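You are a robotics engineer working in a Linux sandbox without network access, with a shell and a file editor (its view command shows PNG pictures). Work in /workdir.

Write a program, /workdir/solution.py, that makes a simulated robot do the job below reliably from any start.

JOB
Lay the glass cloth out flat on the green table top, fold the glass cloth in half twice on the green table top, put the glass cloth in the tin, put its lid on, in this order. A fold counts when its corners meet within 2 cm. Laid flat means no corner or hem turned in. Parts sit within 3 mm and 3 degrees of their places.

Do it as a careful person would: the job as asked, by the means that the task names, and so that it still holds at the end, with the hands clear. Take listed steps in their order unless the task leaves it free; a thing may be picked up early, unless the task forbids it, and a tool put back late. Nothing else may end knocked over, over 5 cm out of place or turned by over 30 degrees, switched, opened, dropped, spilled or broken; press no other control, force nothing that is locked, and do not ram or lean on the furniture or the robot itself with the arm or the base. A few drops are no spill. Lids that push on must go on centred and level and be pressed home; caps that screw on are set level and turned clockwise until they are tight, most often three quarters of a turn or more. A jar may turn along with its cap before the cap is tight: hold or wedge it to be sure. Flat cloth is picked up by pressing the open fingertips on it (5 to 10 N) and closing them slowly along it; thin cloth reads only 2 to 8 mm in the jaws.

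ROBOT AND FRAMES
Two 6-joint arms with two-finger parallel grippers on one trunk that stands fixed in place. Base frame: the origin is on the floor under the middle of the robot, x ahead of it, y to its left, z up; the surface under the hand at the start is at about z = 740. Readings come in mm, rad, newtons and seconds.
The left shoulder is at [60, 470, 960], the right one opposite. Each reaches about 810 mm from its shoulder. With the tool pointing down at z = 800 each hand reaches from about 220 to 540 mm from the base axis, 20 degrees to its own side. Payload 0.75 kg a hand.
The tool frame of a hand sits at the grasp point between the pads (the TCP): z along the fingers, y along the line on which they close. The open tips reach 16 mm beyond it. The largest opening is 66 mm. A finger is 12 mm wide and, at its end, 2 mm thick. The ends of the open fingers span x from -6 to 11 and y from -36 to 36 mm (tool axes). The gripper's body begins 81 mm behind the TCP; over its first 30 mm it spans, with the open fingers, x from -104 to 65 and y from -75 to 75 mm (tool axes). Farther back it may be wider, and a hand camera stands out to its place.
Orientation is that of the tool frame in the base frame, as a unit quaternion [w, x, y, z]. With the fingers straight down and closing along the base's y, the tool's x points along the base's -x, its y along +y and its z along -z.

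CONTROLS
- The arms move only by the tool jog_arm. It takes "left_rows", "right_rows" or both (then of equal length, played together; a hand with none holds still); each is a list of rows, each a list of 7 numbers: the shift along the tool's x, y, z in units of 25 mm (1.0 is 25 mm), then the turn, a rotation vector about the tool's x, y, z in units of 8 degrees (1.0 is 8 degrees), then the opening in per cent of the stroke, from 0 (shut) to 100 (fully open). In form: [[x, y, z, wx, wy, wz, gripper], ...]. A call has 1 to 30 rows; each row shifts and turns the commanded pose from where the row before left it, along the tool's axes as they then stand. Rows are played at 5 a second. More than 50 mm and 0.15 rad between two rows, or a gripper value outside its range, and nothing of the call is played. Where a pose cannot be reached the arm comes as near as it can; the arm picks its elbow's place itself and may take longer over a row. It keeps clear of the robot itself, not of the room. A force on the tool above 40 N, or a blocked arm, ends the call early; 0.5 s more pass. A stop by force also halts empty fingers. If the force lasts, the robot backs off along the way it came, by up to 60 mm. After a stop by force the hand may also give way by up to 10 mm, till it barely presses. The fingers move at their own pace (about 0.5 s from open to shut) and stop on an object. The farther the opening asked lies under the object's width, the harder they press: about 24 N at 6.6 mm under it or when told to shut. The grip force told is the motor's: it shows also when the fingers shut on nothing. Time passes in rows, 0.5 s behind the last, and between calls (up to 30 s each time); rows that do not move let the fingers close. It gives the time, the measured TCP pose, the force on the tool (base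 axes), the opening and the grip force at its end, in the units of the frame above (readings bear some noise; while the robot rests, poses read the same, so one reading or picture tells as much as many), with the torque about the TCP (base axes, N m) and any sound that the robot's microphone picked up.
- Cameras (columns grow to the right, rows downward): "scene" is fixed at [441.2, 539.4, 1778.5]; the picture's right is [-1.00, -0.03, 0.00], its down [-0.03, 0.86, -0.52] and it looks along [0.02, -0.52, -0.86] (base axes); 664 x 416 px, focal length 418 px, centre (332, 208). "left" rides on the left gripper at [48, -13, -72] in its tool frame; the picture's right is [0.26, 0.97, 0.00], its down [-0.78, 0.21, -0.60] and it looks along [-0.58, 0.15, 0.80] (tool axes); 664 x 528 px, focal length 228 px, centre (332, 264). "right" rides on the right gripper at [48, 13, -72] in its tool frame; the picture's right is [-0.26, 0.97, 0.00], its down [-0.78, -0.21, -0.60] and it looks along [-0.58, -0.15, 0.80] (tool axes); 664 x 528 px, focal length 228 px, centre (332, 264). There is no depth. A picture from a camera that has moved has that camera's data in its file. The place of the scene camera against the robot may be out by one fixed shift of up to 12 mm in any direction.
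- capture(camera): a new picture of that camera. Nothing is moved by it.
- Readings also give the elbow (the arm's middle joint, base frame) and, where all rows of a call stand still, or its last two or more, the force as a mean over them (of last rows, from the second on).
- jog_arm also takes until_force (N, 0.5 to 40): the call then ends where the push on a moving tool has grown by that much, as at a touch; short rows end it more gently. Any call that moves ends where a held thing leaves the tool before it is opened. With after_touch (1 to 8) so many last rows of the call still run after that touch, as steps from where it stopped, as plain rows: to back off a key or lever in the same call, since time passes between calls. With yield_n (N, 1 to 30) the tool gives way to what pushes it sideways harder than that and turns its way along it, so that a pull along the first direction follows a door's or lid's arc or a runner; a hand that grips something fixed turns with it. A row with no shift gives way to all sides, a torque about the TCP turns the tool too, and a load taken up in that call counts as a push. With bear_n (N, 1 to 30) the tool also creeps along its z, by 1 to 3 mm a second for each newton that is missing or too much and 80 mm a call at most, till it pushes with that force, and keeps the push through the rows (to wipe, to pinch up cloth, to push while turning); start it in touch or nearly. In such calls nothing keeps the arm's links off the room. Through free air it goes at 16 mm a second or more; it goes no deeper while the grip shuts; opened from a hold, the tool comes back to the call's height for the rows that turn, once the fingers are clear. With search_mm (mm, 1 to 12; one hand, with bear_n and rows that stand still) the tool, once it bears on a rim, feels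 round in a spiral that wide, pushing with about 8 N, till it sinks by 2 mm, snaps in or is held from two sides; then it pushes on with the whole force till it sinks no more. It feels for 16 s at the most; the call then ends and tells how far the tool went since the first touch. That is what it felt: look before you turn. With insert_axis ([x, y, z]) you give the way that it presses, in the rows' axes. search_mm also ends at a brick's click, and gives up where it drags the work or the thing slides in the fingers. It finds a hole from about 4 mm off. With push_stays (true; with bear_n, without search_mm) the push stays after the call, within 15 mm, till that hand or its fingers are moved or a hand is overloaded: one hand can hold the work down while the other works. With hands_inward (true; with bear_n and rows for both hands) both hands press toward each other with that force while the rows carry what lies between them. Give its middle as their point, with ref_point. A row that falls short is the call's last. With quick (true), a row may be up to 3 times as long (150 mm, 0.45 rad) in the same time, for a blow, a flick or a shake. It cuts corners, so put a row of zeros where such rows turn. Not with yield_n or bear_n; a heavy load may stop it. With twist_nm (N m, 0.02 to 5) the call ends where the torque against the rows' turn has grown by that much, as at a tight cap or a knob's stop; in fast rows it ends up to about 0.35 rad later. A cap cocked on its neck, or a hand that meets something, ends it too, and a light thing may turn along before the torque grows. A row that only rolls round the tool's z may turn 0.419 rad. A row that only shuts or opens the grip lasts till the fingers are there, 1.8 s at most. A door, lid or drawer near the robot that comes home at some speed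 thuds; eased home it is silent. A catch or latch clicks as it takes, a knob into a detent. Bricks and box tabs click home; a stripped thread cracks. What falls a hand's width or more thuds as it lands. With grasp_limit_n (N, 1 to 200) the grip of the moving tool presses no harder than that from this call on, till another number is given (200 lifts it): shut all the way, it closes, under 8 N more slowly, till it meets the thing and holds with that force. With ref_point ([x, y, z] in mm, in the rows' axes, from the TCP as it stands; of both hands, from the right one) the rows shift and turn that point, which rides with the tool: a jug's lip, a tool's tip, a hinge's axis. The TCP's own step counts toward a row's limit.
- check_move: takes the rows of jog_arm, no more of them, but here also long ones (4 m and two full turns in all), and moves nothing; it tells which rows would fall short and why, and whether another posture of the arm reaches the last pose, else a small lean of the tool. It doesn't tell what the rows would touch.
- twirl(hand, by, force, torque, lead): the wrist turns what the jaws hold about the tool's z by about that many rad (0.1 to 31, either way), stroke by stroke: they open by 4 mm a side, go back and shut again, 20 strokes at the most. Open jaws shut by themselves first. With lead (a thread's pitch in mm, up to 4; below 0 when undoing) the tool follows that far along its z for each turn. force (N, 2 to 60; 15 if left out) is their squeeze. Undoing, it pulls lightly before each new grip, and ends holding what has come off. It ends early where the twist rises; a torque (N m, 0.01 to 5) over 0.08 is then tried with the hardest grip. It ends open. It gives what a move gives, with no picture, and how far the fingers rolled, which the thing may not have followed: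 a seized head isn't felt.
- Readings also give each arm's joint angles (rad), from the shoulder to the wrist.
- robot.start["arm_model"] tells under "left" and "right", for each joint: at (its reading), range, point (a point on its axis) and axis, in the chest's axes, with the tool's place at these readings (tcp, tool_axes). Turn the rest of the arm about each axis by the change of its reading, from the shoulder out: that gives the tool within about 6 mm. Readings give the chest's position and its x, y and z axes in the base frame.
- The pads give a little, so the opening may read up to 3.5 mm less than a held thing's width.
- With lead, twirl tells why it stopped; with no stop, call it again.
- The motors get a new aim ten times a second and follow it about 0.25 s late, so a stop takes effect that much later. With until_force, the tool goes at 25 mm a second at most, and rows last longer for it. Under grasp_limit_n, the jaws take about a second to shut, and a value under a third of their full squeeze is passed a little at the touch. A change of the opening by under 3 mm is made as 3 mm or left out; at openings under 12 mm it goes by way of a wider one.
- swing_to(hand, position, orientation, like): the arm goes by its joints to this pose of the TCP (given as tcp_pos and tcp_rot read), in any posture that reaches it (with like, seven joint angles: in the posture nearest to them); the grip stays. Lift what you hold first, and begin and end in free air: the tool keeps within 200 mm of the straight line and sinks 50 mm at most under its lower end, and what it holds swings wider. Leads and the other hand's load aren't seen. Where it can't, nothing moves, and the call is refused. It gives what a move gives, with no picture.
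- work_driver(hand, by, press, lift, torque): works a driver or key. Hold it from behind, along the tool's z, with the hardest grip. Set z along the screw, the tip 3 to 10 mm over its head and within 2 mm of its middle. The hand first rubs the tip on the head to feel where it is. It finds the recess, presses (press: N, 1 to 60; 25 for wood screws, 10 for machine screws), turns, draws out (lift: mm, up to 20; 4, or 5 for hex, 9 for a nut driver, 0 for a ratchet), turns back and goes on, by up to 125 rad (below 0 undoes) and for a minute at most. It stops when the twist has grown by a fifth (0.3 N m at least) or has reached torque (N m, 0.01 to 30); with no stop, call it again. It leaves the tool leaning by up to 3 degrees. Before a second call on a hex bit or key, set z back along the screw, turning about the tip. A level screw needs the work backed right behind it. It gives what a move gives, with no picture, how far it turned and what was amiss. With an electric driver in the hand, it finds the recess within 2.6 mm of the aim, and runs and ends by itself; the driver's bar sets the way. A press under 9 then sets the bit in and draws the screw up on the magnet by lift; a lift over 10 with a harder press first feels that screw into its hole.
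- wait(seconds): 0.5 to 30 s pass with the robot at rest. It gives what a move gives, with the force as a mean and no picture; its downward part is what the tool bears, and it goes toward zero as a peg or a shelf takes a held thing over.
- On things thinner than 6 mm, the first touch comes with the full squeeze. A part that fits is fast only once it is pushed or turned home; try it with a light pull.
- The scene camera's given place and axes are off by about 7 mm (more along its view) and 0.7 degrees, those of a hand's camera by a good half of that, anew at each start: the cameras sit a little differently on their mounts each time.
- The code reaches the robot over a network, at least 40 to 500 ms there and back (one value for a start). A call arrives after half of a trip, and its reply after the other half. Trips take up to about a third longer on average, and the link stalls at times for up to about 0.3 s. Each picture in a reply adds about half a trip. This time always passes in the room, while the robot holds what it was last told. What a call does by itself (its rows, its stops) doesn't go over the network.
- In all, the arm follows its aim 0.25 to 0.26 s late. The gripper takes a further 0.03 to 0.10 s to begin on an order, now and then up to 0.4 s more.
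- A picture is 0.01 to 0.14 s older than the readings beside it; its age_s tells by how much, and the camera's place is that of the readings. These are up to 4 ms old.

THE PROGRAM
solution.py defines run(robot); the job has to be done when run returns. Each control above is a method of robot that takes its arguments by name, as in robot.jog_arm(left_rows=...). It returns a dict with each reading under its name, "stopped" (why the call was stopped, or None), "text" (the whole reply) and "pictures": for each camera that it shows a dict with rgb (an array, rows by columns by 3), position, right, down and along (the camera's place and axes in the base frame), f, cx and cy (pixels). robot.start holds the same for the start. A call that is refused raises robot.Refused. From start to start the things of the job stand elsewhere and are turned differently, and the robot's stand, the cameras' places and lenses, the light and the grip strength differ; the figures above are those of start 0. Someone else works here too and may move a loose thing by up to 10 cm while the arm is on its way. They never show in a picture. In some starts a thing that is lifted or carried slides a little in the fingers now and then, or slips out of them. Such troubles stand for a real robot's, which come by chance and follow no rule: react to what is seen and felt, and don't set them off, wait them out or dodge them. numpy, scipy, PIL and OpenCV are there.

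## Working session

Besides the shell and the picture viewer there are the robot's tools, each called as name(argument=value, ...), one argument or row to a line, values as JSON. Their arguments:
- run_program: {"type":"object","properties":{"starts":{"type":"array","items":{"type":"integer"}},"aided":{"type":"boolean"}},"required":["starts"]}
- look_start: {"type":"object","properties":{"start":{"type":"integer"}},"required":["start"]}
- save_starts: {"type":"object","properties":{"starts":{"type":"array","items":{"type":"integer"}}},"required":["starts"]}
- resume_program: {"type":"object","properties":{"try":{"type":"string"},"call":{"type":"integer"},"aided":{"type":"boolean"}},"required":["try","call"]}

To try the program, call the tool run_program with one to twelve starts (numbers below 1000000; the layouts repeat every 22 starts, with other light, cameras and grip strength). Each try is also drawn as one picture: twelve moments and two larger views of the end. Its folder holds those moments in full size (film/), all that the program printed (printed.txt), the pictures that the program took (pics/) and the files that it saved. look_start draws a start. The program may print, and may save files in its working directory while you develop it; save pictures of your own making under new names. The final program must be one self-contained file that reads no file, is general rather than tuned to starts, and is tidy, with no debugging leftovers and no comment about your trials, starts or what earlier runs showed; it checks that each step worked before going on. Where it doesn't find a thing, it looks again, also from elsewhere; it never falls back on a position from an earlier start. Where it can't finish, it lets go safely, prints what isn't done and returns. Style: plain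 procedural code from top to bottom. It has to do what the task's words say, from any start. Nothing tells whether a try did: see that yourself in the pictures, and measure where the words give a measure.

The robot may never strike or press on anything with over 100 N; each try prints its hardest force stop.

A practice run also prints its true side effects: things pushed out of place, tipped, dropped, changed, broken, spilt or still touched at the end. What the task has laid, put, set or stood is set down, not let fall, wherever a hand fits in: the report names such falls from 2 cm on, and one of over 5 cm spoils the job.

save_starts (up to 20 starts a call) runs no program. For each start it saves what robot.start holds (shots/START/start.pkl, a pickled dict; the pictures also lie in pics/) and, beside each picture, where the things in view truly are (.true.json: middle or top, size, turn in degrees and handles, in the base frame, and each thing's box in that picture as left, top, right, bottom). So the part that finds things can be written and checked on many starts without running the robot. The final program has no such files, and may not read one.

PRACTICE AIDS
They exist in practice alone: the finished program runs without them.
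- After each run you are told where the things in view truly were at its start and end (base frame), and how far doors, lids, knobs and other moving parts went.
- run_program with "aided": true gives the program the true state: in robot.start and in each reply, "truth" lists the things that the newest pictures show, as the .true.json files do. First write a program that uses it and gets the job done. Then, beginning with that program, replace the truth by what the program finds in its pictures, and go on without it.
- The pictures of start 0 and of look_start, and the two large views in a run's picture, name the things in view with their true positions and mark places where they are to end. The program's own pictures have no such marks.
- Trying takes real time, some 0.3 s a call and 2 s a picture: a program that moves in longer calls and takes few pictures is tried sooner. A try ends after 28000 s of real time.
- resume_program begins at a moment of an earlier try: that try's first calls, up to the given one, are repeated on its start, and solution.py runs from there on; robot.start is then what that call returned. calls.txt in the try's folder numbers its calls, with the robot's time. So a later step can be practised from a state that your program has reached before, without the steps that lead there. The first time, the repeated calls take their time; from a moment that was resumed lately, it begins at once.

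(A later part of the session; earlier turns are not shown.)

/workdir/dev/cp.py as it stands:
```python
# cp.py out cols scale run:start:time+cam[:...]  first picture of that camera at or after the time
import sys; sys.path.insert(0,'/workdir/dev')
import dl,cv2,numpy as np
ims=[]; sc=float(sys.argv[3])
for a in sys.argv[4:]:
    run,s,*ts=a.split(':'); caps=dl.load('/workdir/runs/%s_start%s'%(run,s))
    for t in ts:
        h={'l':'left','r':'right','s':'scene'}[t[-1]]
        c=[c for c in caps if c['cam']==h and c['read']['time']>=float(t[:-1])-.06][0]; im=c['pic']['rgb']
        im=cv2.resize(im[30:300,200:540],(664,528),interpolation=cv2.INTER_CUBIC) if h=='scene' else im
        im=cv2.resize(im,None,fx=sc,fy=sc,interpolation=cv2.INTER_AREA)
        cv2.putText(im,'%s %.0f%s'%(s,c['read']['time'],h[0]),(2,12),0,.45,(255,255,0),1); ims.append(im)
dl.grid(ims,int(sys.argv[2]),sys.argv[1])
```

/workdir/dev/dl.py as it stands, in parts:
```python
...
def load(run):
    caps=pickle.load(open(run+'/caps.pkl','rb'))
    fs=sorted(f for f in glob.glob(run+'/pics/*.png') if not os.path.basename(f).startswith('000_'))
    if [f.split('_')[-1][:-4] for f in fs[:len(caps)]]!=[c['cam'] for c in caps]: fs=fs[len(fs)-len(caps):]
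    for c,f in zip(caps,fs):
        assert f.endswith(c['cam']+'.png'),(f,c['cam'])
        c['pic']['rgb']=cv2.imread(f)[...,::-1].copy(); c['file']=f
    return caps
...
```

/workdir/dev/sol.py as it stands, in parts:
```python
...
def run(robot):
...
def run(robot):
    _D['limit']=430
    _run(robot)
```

View /workdir/view/a.png

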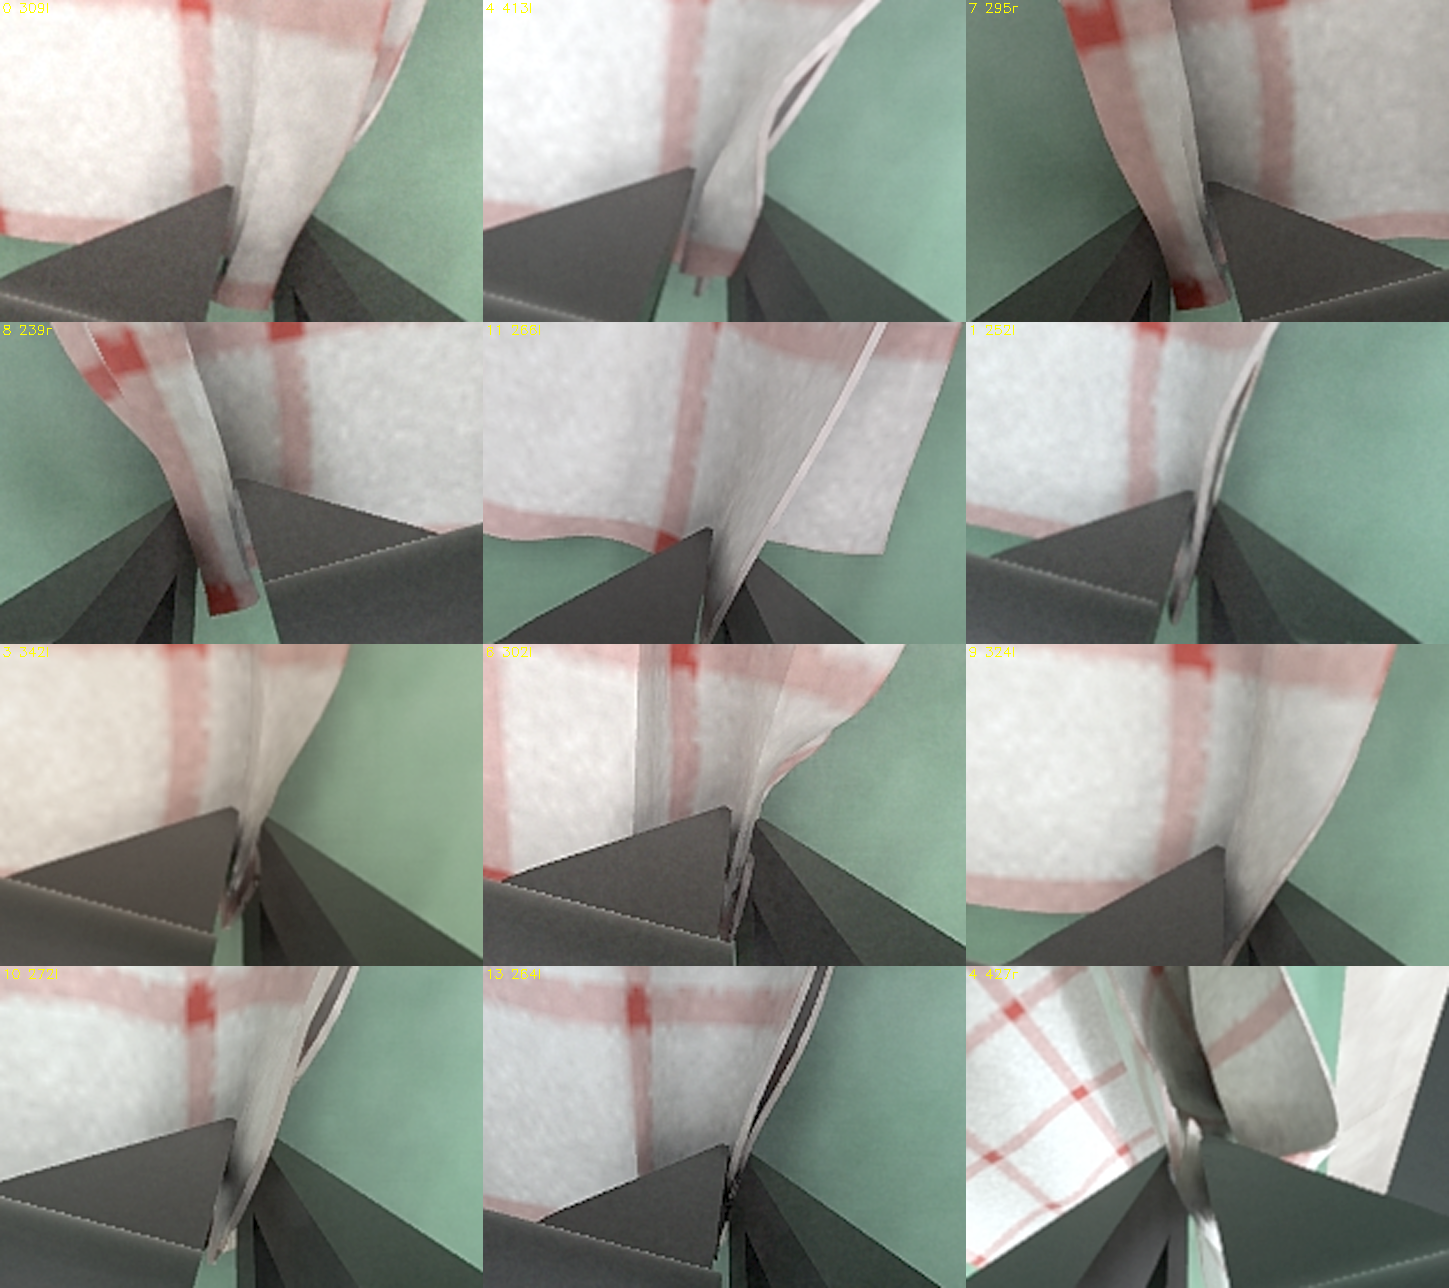

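```bash
cd /workdir; for s in 3 9; do echo "== $s"; awk '/ROUND 2/{n++} n>=2' runs/048_start$s/log.txt | grep -vE "find|calib|corner|knob|above" | head -42 | cut -c1-170; done; python3 - <<'E'
import sys; sys.path.insert(0,'dev')
import dl
for s in (3,9):
    print([ (round(c['read']['time']),c['cam'][0]) for c in dl.load('runs/048_start%d'%s) if c['read']['time']>360][:30])
E
```

```text
== 3
393.3 ROUND 2 4 area 0.27
393.3 TRUE NOW open 0.27 top 756.0 ((310 -17 743) (313 -20 751) (307 -29 749) (311 -18 742))
393.3 PAIRS NOW (2 9 9 11 14 14)
393.3 STATE r9
393.3 folded? ([182.6 176.1 180.1 177.2] [3.9 2.27 2.55 4.5] [0.99 1.26 0.79 1.68])
393.3 TRUE chk open 0.27 top 756.0 ((310 -17 743) (313 -20 751) (307 -29 749) (311 -18 742))
393.3 JUDGE 2 True 12.4
393.3 flat? False
397.0   . r [415.2 -377.7 1073.0] lag [-3.1 2.07 -7.6] hd 15 tl -2 ro -0 F [-4.6 -0.10 -3.8] g 65.8 w1606
397.0 TRUE tin (410.0 -380.0 765.0) -90.0 tilt 0
399.8   . l [150.6 199.1 923.6] lag [0.58 -0.88 -6.4] hd -70 tl -1 ro 0 F [1.70 -3.9 -0.50] g 66.1 w1611
402.4   . r [388.3 -185.8 812.9] lag [-1.91 -1.21 -2.06] hd 1 tl -1 ro -0 F [0.20 1.00 1.20] g 65.8 w1615
404.0   . r [386.2 -187.1 755.9] lag [-4.0 0.43 -3.1] hd 1 tl -1 ro -0 F [0.40 0.50 2.70] g 41.8 w1618
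405.8   . r [385.9 -190.3 753.1] lag [-8.4 -2.35 -5.9] hd 1 tl -1 ro -1 F [-4.3 -2.90 0.80] g 41.8 w1620
405.8 landing right=[-4.4 -2.78 13.1]
407.3   . r [390.1 -187.5 743.0] lag [-1.30 2.84 3.2] hd 1 tl -0 ro 0 F [-1.90 -1.70 12.1] g 41.5 w1628
407.3 pressed right=([-4.1 0.45 2.98] 9.5)
409.2   . r [393.5 -175.8 742.9] lag [2.34 -4.5 4.1] hd 1 tl -0 ro 0 F [-4.0 -5.6 15.9] g 22.3 w1644
410.6 LOST stopped in row 1 (right hand): the held thing left the tool; the commanded pose is now the measured one ((right [400.1 -173.0 761.3] [398.0 -170.4 756.6])) (ri
410.6   . r [393.2 -173.9 743.5] lag [0.00 0.00 0.00] hd 1 tl -0 ro 0 F [-0.90 -0.20 3.8] g 12.8 w1655
416.4   . r [394.4 -173.3 744.0] lag [1.25 0.64 0.46] hd 1 tl 0 ro 0 F [1.40 0.20 2.10] g 4.9 w1687
416.4 closed right=([0.17 14.7 4.0] 4.9)
417.8   . r [391.2 -174.4 745.6] lag [-2.75 -5.5 -8.4] hd 0 tl -1 ro -0 F [-1.00 -1.20 -2.40] g 2.00 w1697
417.8 lifted (2.00)
417.8 TRUE PADTAKEN open 0.25 top 762.0 ((301 -24 743) (304 -27 751) (299 -38 749) (302 -26 742))
417.8 PAIRS PADTAKEN (2 9 9 12 14 15)
417.8 grips 2.00
423.0   . r [409.5 -450.5 758.4] lag [1.91 6.6 2.38] hd 0 tl 1 ro 1 F [0.90 1.20 2.40] g 2.00 w1736
423.0 TRUE INTIN open 0.27 top 773.0 ((323 -277 749) (332 -281 762) (318 -313 750) (325 -277 747))
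423.0 PAIRS INTIN (3 16 17 36 37 37)
423.0 grips 2.00
423.9   . r [409.8 -450.6 756.3] lag [2.20 6.5 2.28] hd 0 tl 1 ro 1 F [0.90 0.60 2.10] g 2.00 w1742
425.1   . r [409.8 -450.5 756.1] lag [2.16 6.6 2.06] hd 0 tl 1 ro 1 F [1.00 1.40 1.50] g 25.8 w1746
426.5   . r [400.9 -452.7 830.8] lag [-6.8 4.4 -9.2] hd 1 tl -1 ro 1 F [-1.20 -0.20 -2.60] g 25.8 w1748
428.5   . r [413.9 -382.5 1078.4] lag [-4.4 -2.80 -2.27] hd 13 tl 0 ro 1 F [-5.0 -1.10 -2.30] g 65.8 w1750
429.3 TRUE tin (410.0 -380.0 765.0) -90.0 tilt 0
429.3 TRUE TIN open 0.27 top 767.0 ((323 -276 749) (332 -280 761) (318 -312 749) (325 -277 747))
429.3 PAIRS TIN (3 16 16 36 36 37)
429.3 in tin 99.4 0.24
432.6   . l [150.1 200.4 923.2] lag [0.06 0.39 -6.8] hd -70 tl -1 ro 0 F [1.10 -0.30 0.30] g 66.1 w1759
432.6   . r [152.1 -202.1 928.2] lag [2.07 -2.08 -1.84] hd 70 tl -0 ro 0 F [0.70 0.00 1.50] g 65.8 w1759
435.8   . l [575.5 336.7 837.1] lag [-7.6 0.01 -11.9] hd -14 tl -2 ro -0 F [-7.8 1.00 0.80] g 66.1 w1764
== 9
391.3 ROUND 2 3 area 0.27
391.3 TRUE NOW open 0.25 top 757.0 ((311 -117 746) (312 -121 747) (309 -127 749) (310 -117 744))
391.3 PAIRS NOW (2 4 5 7 11 11)
391.3 STATE r7
391.3 folded? ([185.5 177.2 177.9 177.4] [5.0 2.44 2.84 3.3] [0.82 1.94 1.33 1.49])
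391.3 TRUE chk open 0.25 top 757.0 ((311 -117 746) (312 -121 747) (309 -127 749) (310 -117 744))
391.3 JUDGE 2 True 10.2
391.3 flat? False
397.4   . r [416.3 -480.2 1077.7] lag [-1.57 2.90 -2.96] hd -1 tl -0 ro 0 F [-5.0 0.20 -3.7] g 65.8 w1337
397.4 TRUE tin (410.0 -480.0 765.0) -90.0 tilt 0
400.8   . l [153.4 203.0 923.7] lag [3.4 3.0 -6.3] hd -70 tl -2 ro -0 F [1.70 -4.6 0.50] g 66.0 w1343
403.6   . r [399.8 -282.3 819.9] lag [2.34 0.42 4.9] hd 3 tl 0 ro 0 F [1.20 -0.70 1.70] g 65.8 w1346
405.9   . r [398.9 -279.3 762.3] lag [1.36 5.6 3.3] hd 3 tl 0 ro 0 F [0.80 0.10 1.90] g 41.8 w1351
408.0   . r [397.7 -284.9 760.6] lag [1.54 5.7 1.58] hd 3 tl 0 ro 0 F [0.10 2.20 2.10] g 41.8 w1353
408.0 landing right=[0.18 0.07 20.6]
409.9   . r [397.6 -288.3 744.5] lag [4.0 3.7 3.4] hd 3 tl 0 ro 0 F [1.10 0.10 2.30] g 41.8 w1362
409.9 pressed right=([1.36 2.32 4.5] 0.04)
411.6   . r [397.6 -288.2 743.2] lag [5.9 4.8 5.7] hd 3 tl 1 ro 0 F [1.40 2.10 8.6] g 41.8 w1375
411.6 pressed right=([1.41 2.37 3.2] 6.5)
414.1   . r [396.7 -277.3 743.5] lag [5.7 -3.3 7.0] hd 2 tl 1 ro 0 F [-2.00 -4.4 12.6] g 24.2 w1396
416.0 LOST stopped in row 1 (right hand): the held thing left the tool; the commanded pose is now the measured one ((right [401.7 -273.7 760.1] [396.7 -272.2 753.1])) (ri
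416.0   . r [396.4 -275.5 743.4] lag [0.00 0.00 0.00] hd 2 tl 1 ro 0 F [0.20 -1.20 3.9] g 13.9 w1413
417.4   . r [396.2 -275.5 743.6] lag [-0.13 -0.01 0.11] hd 2 tl 1 ro 0 F [-1.20 -0.30 0.40] g 2.20 w1425
417.4 closed right=([0.05 15.1 3.6] 2.20)
419.2   . r [392.3 -275.7 747.0] lag [-3.3 -4.1 -7.0] hd 2 tl -0 ro -0 F [-0.20 -1.40 -2.70] g 2.20 w1436
419.2 lifted (2.20)
419.2 TRUE PADTAKEN open 0.25 top 764.0 ((312 -111 746) (314 -114 747) (311 -125 749) (311 -111 744))
419.2 PAIRS PADTAKEN (2 4 5 12 14 15)
419.2 grips 2.20
425.6   . r [405.0 -549.7 754.0] lag [-1.73 7.7 -1.97] hd 2 tl -0 ro 1 F [-3.0 1.10 2.00] g 1.90 w1485
425.6 TRUE INTIN open 0.26 top 766.0 ((325 -371 757) (333 -371 761) (318 -402 759) (326 -371 755))
425.6 PAIRS INTIN (2 9 9 32 32 34)
425.6 grips 1.90
427.2   . r [405.8 -550.5 753.2] lag [-0.93 6.9 -0.77] hd 2 tl -0 ro 1 F [-3.7 2.20 2.10] g 1.90 w1495
428.8   . r [405.9 -551.4 752.4] lag [-0.78 6.0 -1.58] hd 2 tl -0 ro 1 F [-2.50 0.70 1.90] g 25.9 w1501
430.5   . r [401.8 -551.7 829.0] lag [-4.9 5.7 -11.0] hd 2 tl -1 ro 1 F [-0.70 0.20 -2.10] g 25.9 w1504
432.7   . r [414.9 -485.5 1074.8] lag [-2.86 -2.13 -5.9] hd -2 tl -1 ro 1 F [-2.10 -1.60 -2.90] g 66.0 w1506
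433.8 TRUE tin (410.0 -480.0 765.0) -90.0 tilt 0
433.8 TRUE TIN open 0.27 top 766.0 ((325 -371 754) (333 -371 757) (318 -403 759) (325 -371 752))
433.8 PAIRS TIN (2 9 9 33 33 35)
433.8 in tin 100.7 0.25
439.0   . l [153.0 204.2 923.4] lag [2.97 4.2 -6.6] hd -70 tl -1 ro -0 F [-1.00 -0.70 0.00] g 66.0 w1517
[(365, 's'), (365, 'l'), (368, 's'), (369, 's'), (369, 'l'), (375, 'l'), (375, 'r'), (375, 's'), (375, 's'), (379, 'r'), (393, 'l'), (393, 'r'), (393, 's'), (393, 's'), (397, 'r'), (402, 'r'), (407, 'r'), (418, 's'), (418, 'r'), (423, 's'), (429, 'r'), (429, 'r'), (429, 's'), (433, 's'), (436, 'l'), (450, 'l'), (453, 's'), (456, 'r'), (459, 'r'), (462, 'r')]
[(361, 's'), (361, 'l'), (368, 'l'), (368, 'r'), (368, 's'), (368, 's'), (373, 'r'), (391, 'l'), (391, 'r'), (391, 's'), (391, 's'), (397, 'r'), (404, 'r'), (412, 'r'), (419, 's'), (419, 'r'), (426, 's'), (434, 'r'), (434, 'r'), (434, 's'), (439, 's'), (443, 'l'), (458, 'l'), (462, 's'), (465, 'r'), (469, 'r'), (473, 'r'), (483, 'r'), (485, 'r'), (493, 'r')]
```

```bash
cd /workdir; for d in runs/044_start*; do grep -E "TRIAL|ENDS (taken|lifted|out|up)" $d/log.txt | cut -c1-150 | sed "s/^/${d##*start} /"; done; grep -H -E "PAIRS (PADTAKEN|INTIN)|grips [0-9]" runs/03[789]*/log.txt runs/04[0-4]*/log.txt | cut -c1-110
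```

```text
0 286.9 TRIAL A
0 307.8 ENDS taken (-5 5 6) (-4 5 19) hp 13 lp 20 low (315 -17 -6) (321 -9 11) max 326 tip (308 56 753) g (2.70 8.7)
0 309.5 ENDS lifted (-4 5 7) (-2 5 20) hp 13 lp 21 low (283 -16 -45) (289 -8 -27) max 295 tip (340 55 792) g (2.70 8.7)
0 318.3 ENDS out (-5 8 4) (-7 10 18) hp 14 lp 36 low (-263 -11 -132) (-254 23 -139) max 297 tip (539 56 880) g (2.70 8.7)
0 331.1 ENDS up (-24 -23 -78) (-25 -29 -65) hp 14 lp 37 low (-22 -59 -80) (-14 -24 -87) max 37 tip (295 101 828) g (32.7 31.9)
1 227.2 TRIAL B
1 254.6 ENDS taken (-4 14 3) (-3 14 7) hp 4 lp 16 low (313 7 -6) (313 10 10) max 317 tip (312 72 747) g (4.0 4.4)
1 257.2 ENDS lifted (-4 14 2) (-3 14 5) hp 3 lp 16 low (281 8 -49) (281 11 -33) max 290 tip (344 71 790) g (4.0 4.4)
1 266.7 ENDS out (-5 9 1) (-4 9 6) hp 5 lp 36 low (-262 2 -130) (-244 33 -136) max 292 tip (543 71 877) g (4.0 4.4)
10 302.3 TRIAL A
10 332.8 ENDS taken (5 11 15) (6 -1 15) hp 12 lp 2 low (316 1 -2) (315 2 0) max 312 tip (309 75 750) g (2.60 5.5)
10 335.1 ENDS lifted (6 10 16) (7 -2 16) hp 12 lp 2 low (282 2 -42) (281 3 -40) max 282 tip (343 74 790) g (2.60 5.5)
10 344.8 ENDS out (3 9 13) (4 -2 13) hp 11 lp 23 low (-238 -8 -137) (-224 10 -137) max 285 tip (544 77 878) g (2.60 5.2)
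10 356.7 TRIAL B
10 385.4 ENDS taken (-9 2 -6) (6 18 3) hp 24 lp 11 low (177 15 19) (182 5 17) max 192 tip (343 64 747) g (4.4 9.2)
10 387.7 ENDS lifted (-4 0 -13) (6 18 2) hp 25 lp 11 low (144 14 -22) (148 4 -24) max 152 tip (377 65 788) g (4.4 9.2)
10 397.6 ENDS out (1 -3 -16) (5 15 1) hp 25 lp 53 low (-190 47 -130) (-228 10 -128) max 266 tip (542 65 879) g (4.4 9.2)
13 280.1 TRIAL B
13 304.2 ENDS taken (-4 17 10) (-1 21 11) hp 5 lp 9 low (322 -1 -7) (325 5 -1) max 329 tip (307 65 748) g (2.70 11.5)
13 306.3 ENDS lifted (-2 17 10) (0 21 10) hp 4 lp 9 low (290 0 -51) (293 6 -45) max 300 tip (339 64 792) g (2.70 11.5)
13 315.3 ENDS out (-5 18 7) (-3 22 7) hp 4 lp 15 low (-257 5 -132) (-256 18 -139) max 292 tip (542 63 881) g (2.70 11.7)
13 329.5 ENDS up (-14 -20 -78) (-10 -13 -74) hp 9 lp 13 low (-11 -28 -78) (-9 -16 -83) max 16 tip (297 98 824) g (31.7 31.7)
2 396.6 TRIAL C
2 422.9 ENDS taken (-5 10 0) (-5 9 13) hp 13 lp 8 low (301 6 -8) (298 10 -2) max 307 tip (327 73 749) g (3.4 3.5)
2 426.1 ENDS lifted (-4 10 1) (-4 9 13) hp 12 lp 9 low (270 5 -48) (266 10 -42) max 281 tip (359 73 789) g (3.4 3.5)
2 437.2 ENDS out (-2 8 -3) (-4 11 9) hp 13 lp 47 low (-238 -11 -128) (-214 29 -136) max 272 tip (541 72 879) g (3.4 3.5)
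3 326.5 TRIAL A
3 352.1 ENDS taken (-24 1 -8) (0 3 20) hp 37 lp 10 low (326 -3 2) (329 -3 -8) max 353 tip (303 88 749) g (2.00 4.3)
3 353.9 ENDS lifted (-51 -22 -50) (1 4 20) hp 91 lp 10 low (294 -2 -40) (297 -2 -50) max 349 tip (335 87 791) g (2.00 4.3)
3 362.7 ENDS out (-68 -174 -103) (-1 6 16) hp 226 lp 134 low (-242 10 -136) (-284 -117 -128) max 341 tip (539 87 879) g (2.00 4.3)
4 272.4 TRIAL A
4 306.5 ENDS taken (-1 15 5) (1 12 26) hp 21 lp 16 low (310 -27 8) (314 -12 7) max 316 tip (316 78 751) g (2.80 5.9)
4 310.5 ENDS lifted (-1 14 5) (1 11 25) hp 20 lp 16 low (278 -24 -32) (282 -9 -33) max 288 tip (348 75 791) g (2.80 5.9)
4 322.9 ENDS out (-2 11 2) (-3 10 22) hp 20 lp 17 low (-241 7 -126) (-238 22 -133) max 282 tip (541 74 880) g (2.80 4.5)
4 346.5 ENDS up (-27 -29 -80) (-27 -26 -78) hp 4 lp 11 low (-13 -29 -82) (-7 -20 -82) max 22 tip (309 115 827) g (31.8 31.5)
6 261.1 TRIAL C
6 283.7 ENDS taken (4 8 2) (2 -7 28) hp 30 lp 22 low (315 -13 -4) (305 6 -7) max 315 tip (322 76 748) g (2.50 3.4)
6 285.8 ENDS lifted (3 9 2) (2 -6 28) hp 30 lp 22 low (282 -13 -45) (272 6 -48) max 289 tip (355 76 789) g (2.50 3.4)
6 295.2 ENDS out (4 8 0) (-2 -5 28) hp 31 lp 74 low (-244 -31 -140) (-207 33 -131) max 296 tip (543 75 881) g (2.50 3.4)
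7 269.3 TRIAL C
7 301.5 ENDS taken (-2 15 -2) (1 26 29) hp 33 lp 23 low (291 21 1) (310 34 4) max 313 tip (313 62 747) g (3.0 3.0)
7 304.8 ENDS lifted (-2 15 -2) (2 28 28) hp 33 lp 23 low (258 19 -40) (277 32 -37) max 283 tip (346 64 788) g (3.0 3.0)
7 316.3 ENDS out (-1 13 -9) (4 31 17) hp 32 lp 25 low (-228 -27 -128) (-235 -5 -137) max 287 tip (542 61 878) g (3.0 3.0)
7 337.2 ENDS up (0 -25 -75) (-14 -3 -68) hp 27 lp 26 low (-13 -22 -69) (-14 1 -81) max 30 tip (336 61 822) g (45.9 45.9)
9 222.7 TRIAL A
9 250.7 ENDS taken (-6 10 12) (0 8 -2) hp 15 lp 11 low (322 -4 -4) (320 -6 7) max 329 tip (314 59 745) g (9.8 6.0)
9 254.1 ENDS lifted (-4 9 13) (-2 2 -5) hp 19 lp 11 low (292 -2 -42) (290 -4 -31) max 301 tip (344 57 783) g (7.7 4.6)
9 265.5 ENDS out (-7 13 8) (-70 -115 -100) hp 179 lp 123 low (-298 -99 -117) (-251 15 -121) max 336 tip (537 59 862) g (7.7 4.6)
9 402.4 TRIAL C
9 426.3 ENDS taken (-3 1 14) (-2 -5 26) hp 13 lp 5 low (311 -1 -3) (307 -4 -4) max 314 tip (322 59 746) g (2.60 6.2)
9 430.0 ENDS lifted (-3 2 15) (-2 -4 27) hp 13 lp 5 low (279 3 -43) (275 0 -44) max 290 tip (354 55 786) g (2.60 6.0)
9 441.3 ENDS out (-5 7 13) (-5 4 27) hp 14 lp 43 low (-226 40 -121) (-246 2 -122) max 283 tip (536 55 864) g (2.60 6.0)
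9 465.9 ENDS up (-25 -33 -69) (-32 -34 -54) hp 17 lp 45 low (-20 -24 -76) (-39 -65 -78) max 45 tip (329 117 819) g (46.3 46.1)
runs/037_start9/log.txt:374.3 PAIRS PADTAKEN (5 11 12 14 16 16)
runs/037_start9/log.txt:384.8 PAIRS INTIN (6 10 13 14 19 25)
runs/038_start9/log.txt:373.9 PAIRS PADTAKEN (5 12 14 15 15 17)
runs/038_start9/log.txt:384.3 PAIRS INTIN (7 10 15 19 19 25)
runs/039_start4/log.txt:388.8 PAIRS PADTAKEN (2 25 25 39 53 53)
runs/039_start4/log.txt:388.8 grips 2.10
runs/039_start4/log.txt:395.5 PAIRS INTIN (9 21 26 49 50 59)
runs/039_start4/log.txt:395.5 grips 2.10
runs/040_start0/log.txt:525.4 PAIRS PADTAKEN (5 9 11 33 34 39)
runs/040_start0/log.txt:525.4 grips 4.2
runs/040_start0/log.txt:530.4 PAIRS INTIN (2 9 9 38 39 45)
runs/040_start0/log.txt:530.4 grips 4.2
runs/040_start13/log.txt:319.1 PAIRS PADTAKEN (5 16 20 25 27 29)
runs/040_start13/log.txt:319.1 grips 5.4
runs/040_start13/log.txt:324.4 PAIRS INTIN (5 16 17 31 34 46)
runs/040_start13/log.txt:324.4 grips 5.4
runs/041_start1/log.txt:500.6 PAIRS PADTAKEN (13 18 25 30 34 42)
runs/041_start1/log.txt:503.2 grips 1.30
runs/041_start3/log.txt:471.5 PAIRS PADTAKEN (17 64)
runs/041_start3/log.txt:473.7 grips 2.00
runs/041_start7/log.txt:501.2 PAIRS PADTAKEN (12 13 14 38 48 50)
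runs/041_start7/log.txt:504.7 grips 1.70
runs/041_start9/log.txt:490.4 PAIRS PADTAKEN (8 25 40 45 58 64)
runs/041_start9/log.txt:493.7 grips 2.90
runs/042_start0/log.txt:390.0 PAIRS PADTAKEN (3 7 10 11 12 14)
runs/042_start0/log.txt:390.0 grips 4.9
runs/042_start0/log.txt:395.2 PAIRS INTIN (2 5 6 7 10 12)
runs/042_start0/log.txt:395.2 grips 4.9
runs/043_start6/log.txt:422.1 PAIRS PADTAKEN (5 16 19 19 22 23)
runs/043_start6/log.txt:422.1 grips 5.6
runs/043_start6/log.txt:427.7 PAIRS INTIN (5 18 19 19 20 22)
runs/043_start6/log.txt:427.7 grips 3.1
runs/043_start9/log.txt:334.8 PAIRS PADTAKEN (10 15 18 19 20 25)
runs/043_start9/log.txt:334.8 grips 9.6
runs/043_start9/log.txt:341.0 PAIRS INTIN (13 32 41 48 57 60)
runs/043_start9/log.txt:341.0 grips 9.6
runs/044_start13/log.txt:378.1 PAIRS PADTAKEN (8 9 11 13 13 16)
runs/044_start13/log.txt:378.1 grips 9.8
runs/044_start13/log.txt:383.3 PAIRS INTIN (5 9 12 17 18 19)
runs/044_start13/log.txt:383.3 grips 9.8
```

```bash
cd /workdir; python3 - <<'E'
import sys,subprocess
args=[]
for s in (10,6,13,3):
    L=[l.split() for l in open('runs/048_start%d/log.txt'%s) if ' ENDS ' in l]
    args.append(':'.join(['048',str(s)]+[l[0]+'l' for l in L if l[2] in('out','laid','up','pressed')][:4]))
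subprocess.run(['python3','dev/cp.py','a','4','0.58']+args)
E
for s in 10 6 13 3 1; do echo == $s; grep -B3 -E "ENDS (out|laid)" runs/048_start$s/log.txt | grep "  \. " | head -4 | cut -c1-140; grep -E "ENDS (pressed|brushed)" runs/048_start$s/log.txt | cut -c1-170; done
```

```text
== 10
282.2   . l [346.0 53.7 852.3] lag [-2.98 -3.2 0.30] hd 78 tl -10 ro 24 F [-5.6 5.2 0.20] g 2.20 w1101
282.2   . r [346.3 -91.7 852.1] lag [-2.73 -0.21 0.14] hd 89 tl 29 ro 25 F [-4.3 -1.60 0.10] g 5.2 w1101
287.9   . l [368.2 76.3 758.4] lag [-3.1 -3.7 3.4] hd 89 tl -12 ro 29 F [-5.2 3.7 2.50] g 2.20 w1139
287.9   . r [404.8 -63.5 755.2] lag [-1.90 0.66 0.17] hd 102 tl 29 ro 30 F [-7.4 -4.8 2.10] g 5.2 w1139
299.6 ENDS pressed l top (-44 -22 7) (-59 -24 11) low (-3 2 3) (3 -2 3) hp 16 lp 7 max 66 xy 66 tip (-37 -44 6) ref (400 112 740) g (12.6 12.2)
302.4 ENDS brushed l top (-44 -22 7) (-59 -24 12) low (-3 2 2) (3 -2 3) hp 16 lp 7 max 66 xy 66 tip (-19 -44 5) ref (389 114 740) g (48.1 48.5)
== 6
311.2   . l [342.8 60.1 843.2] lag [-6.2 -0.41 -8.8] hd 91 tl -9 ro 26 F [-4.2 2.50 0.00] g 2.80 w1153
311.2   . r [347.8 -82.4 852.3] lag [-1.20 2.76 0.27] hd 91 tl 30 ro 25 F [-4.4 -2.00 0.00] g 4.0 w1153
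316.6   . l [389.8 87.2 749.2] lag [-9.4 -1.80 -5.8] hd 99 tl -9 ro 31 F [-5.2 2.60 4.1] g 2.80 w1187
316.6   . r [418.3 -51.9 755.7] lag [-1.20 3.4 0.70] hd 100 tl 31 ro 30 F [-7.8 -4.4 2.20] g 4.0 w1187
326.1 ENDS pressed l top (-24 -7 23) (0 -13 10) low (-2 1 15) (2 -1 11) hp 29 lp 5 max 29 xy 27 tip (-49 -25 4) ref (430 108 740) g (11.8 12.1)
329.3 ENDS brushed l top (-20 -1 5) (10 -17 6) low (-2 1 1) (2 -1 0) hp 33 lp 4 max 33 xy 33 tip (-30 -26 3) ref (424 110 740) g (46.2 48.0)
== 13
274.7   . l [346.2 55.0 855.3] lag [-2.76 -1.40 3.3] hd 83 tl -3 ro 25 F [-5.6 5.5 0.80] g 2.60 w1048
274.7   . r [349.3 -85.7 850.6] lag [0.32 0.57 -1.38] hd 90 tl 34 ro 24 F [-4.3 -1.90 1.80] g 4.6 w1048
279.9   . l [408.3 64.0 759.5] lag [-2.21 -6.2 4.5] hd 81 tl -15 ro 29 F [-6.9 4.5 4.6] g 2.60 w1086
279.9   . r [412.2 -73.7 756.3] lag [1.84 -1.19 1.34] hd 89 tl 29 ro 30 F [-5.0 -3.3 2.20] g 4.6 w1086
289.6 ENDS pressed l top (-13 6 12) (9 4 7) low (3 2 7) (-3 -2 5) hp 23 lp 7 max 23 xy 22 tip (-39 -22 7) ref (442 81 740) g (11.7 11.8)
292.3 ENDS brushed l top (-14 6 14) (9 5 2) low (2 2 2) (-2 -2 1) hp 26 lp 6 max 26 xy 23 tip (-22 -26 7) ref (434 83 740) g (48.2 47.5)
== 3
351.5   . l [341.1 61.2 843.8] lag [-7.9 -0.11 -8.2] hd 80 tl -9 ro 25 F [-6.3 4.3 0.60] g 2.90 w1422
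351.5   . r [339.6 -80.3 844.4] lag [-9.4 0.07 -7.6] hd 86 tl 32 ro 26 F [-3.5 -1.30 -0.20] g 4.1 w1422
356.8   . l [402.6 66.4 748.7] lag [-8.6 -0.62 -6.3] hd 81 tl -15 ro 30 F [-8.1 5.0 4.6] g 2.90 w1462
356.8   . r [409.2 -72.3 751.3] lag [-10.5 2.06 -3.7] hd 88 tl 32 ro 31 F [-6.2 -2.10 6.7] g 4.3 w1462
364.8 ENDS pressed l top (-15 0 18) (-4 -8 16) low (1 0 5) (-1 0 4) hp 13 lp 2 max 21 xy 16 tip (-51 -18 6) ref (448 80 740) g (11.9 12.5)
367.8 ENDS brushed l top (-12 0 5) (-2 -2 6) low (1 0 2) (-1 0 1) hp 10 lp 2 max 13 xy 13 tip (-34 -24 6) ref (441 82 740) g (48.1 47.3)
== 1
262.6   . l [349.8 60.9 855.2] lag [0.79 -1.85 3.2] hd 89 tl -11 ro 25 F [-5.7 5.5 -0.10] g 2.90 w884
262.6   . r [346.2 -88.6 851.9] lag [-2.76 0.67 -0.08] hd 89 tl 29 ro 25 F [-2.90 -1.60 1.80] g 5.3 w884
310.4   . l [344.8 71.2 852.3] lag [-4.2 -1.87 0.28] hd 81 tl -9 ro 24 F [-6.6 3.7 0.80] g 3.6 w1120
310.4   . r [345.3 -76.6 852.5] lag [-3.7 1.07 0.48] hd 90 tl 30 ro 25 F [-4.2 -1.50 0.50] g 2.70 w1120
```

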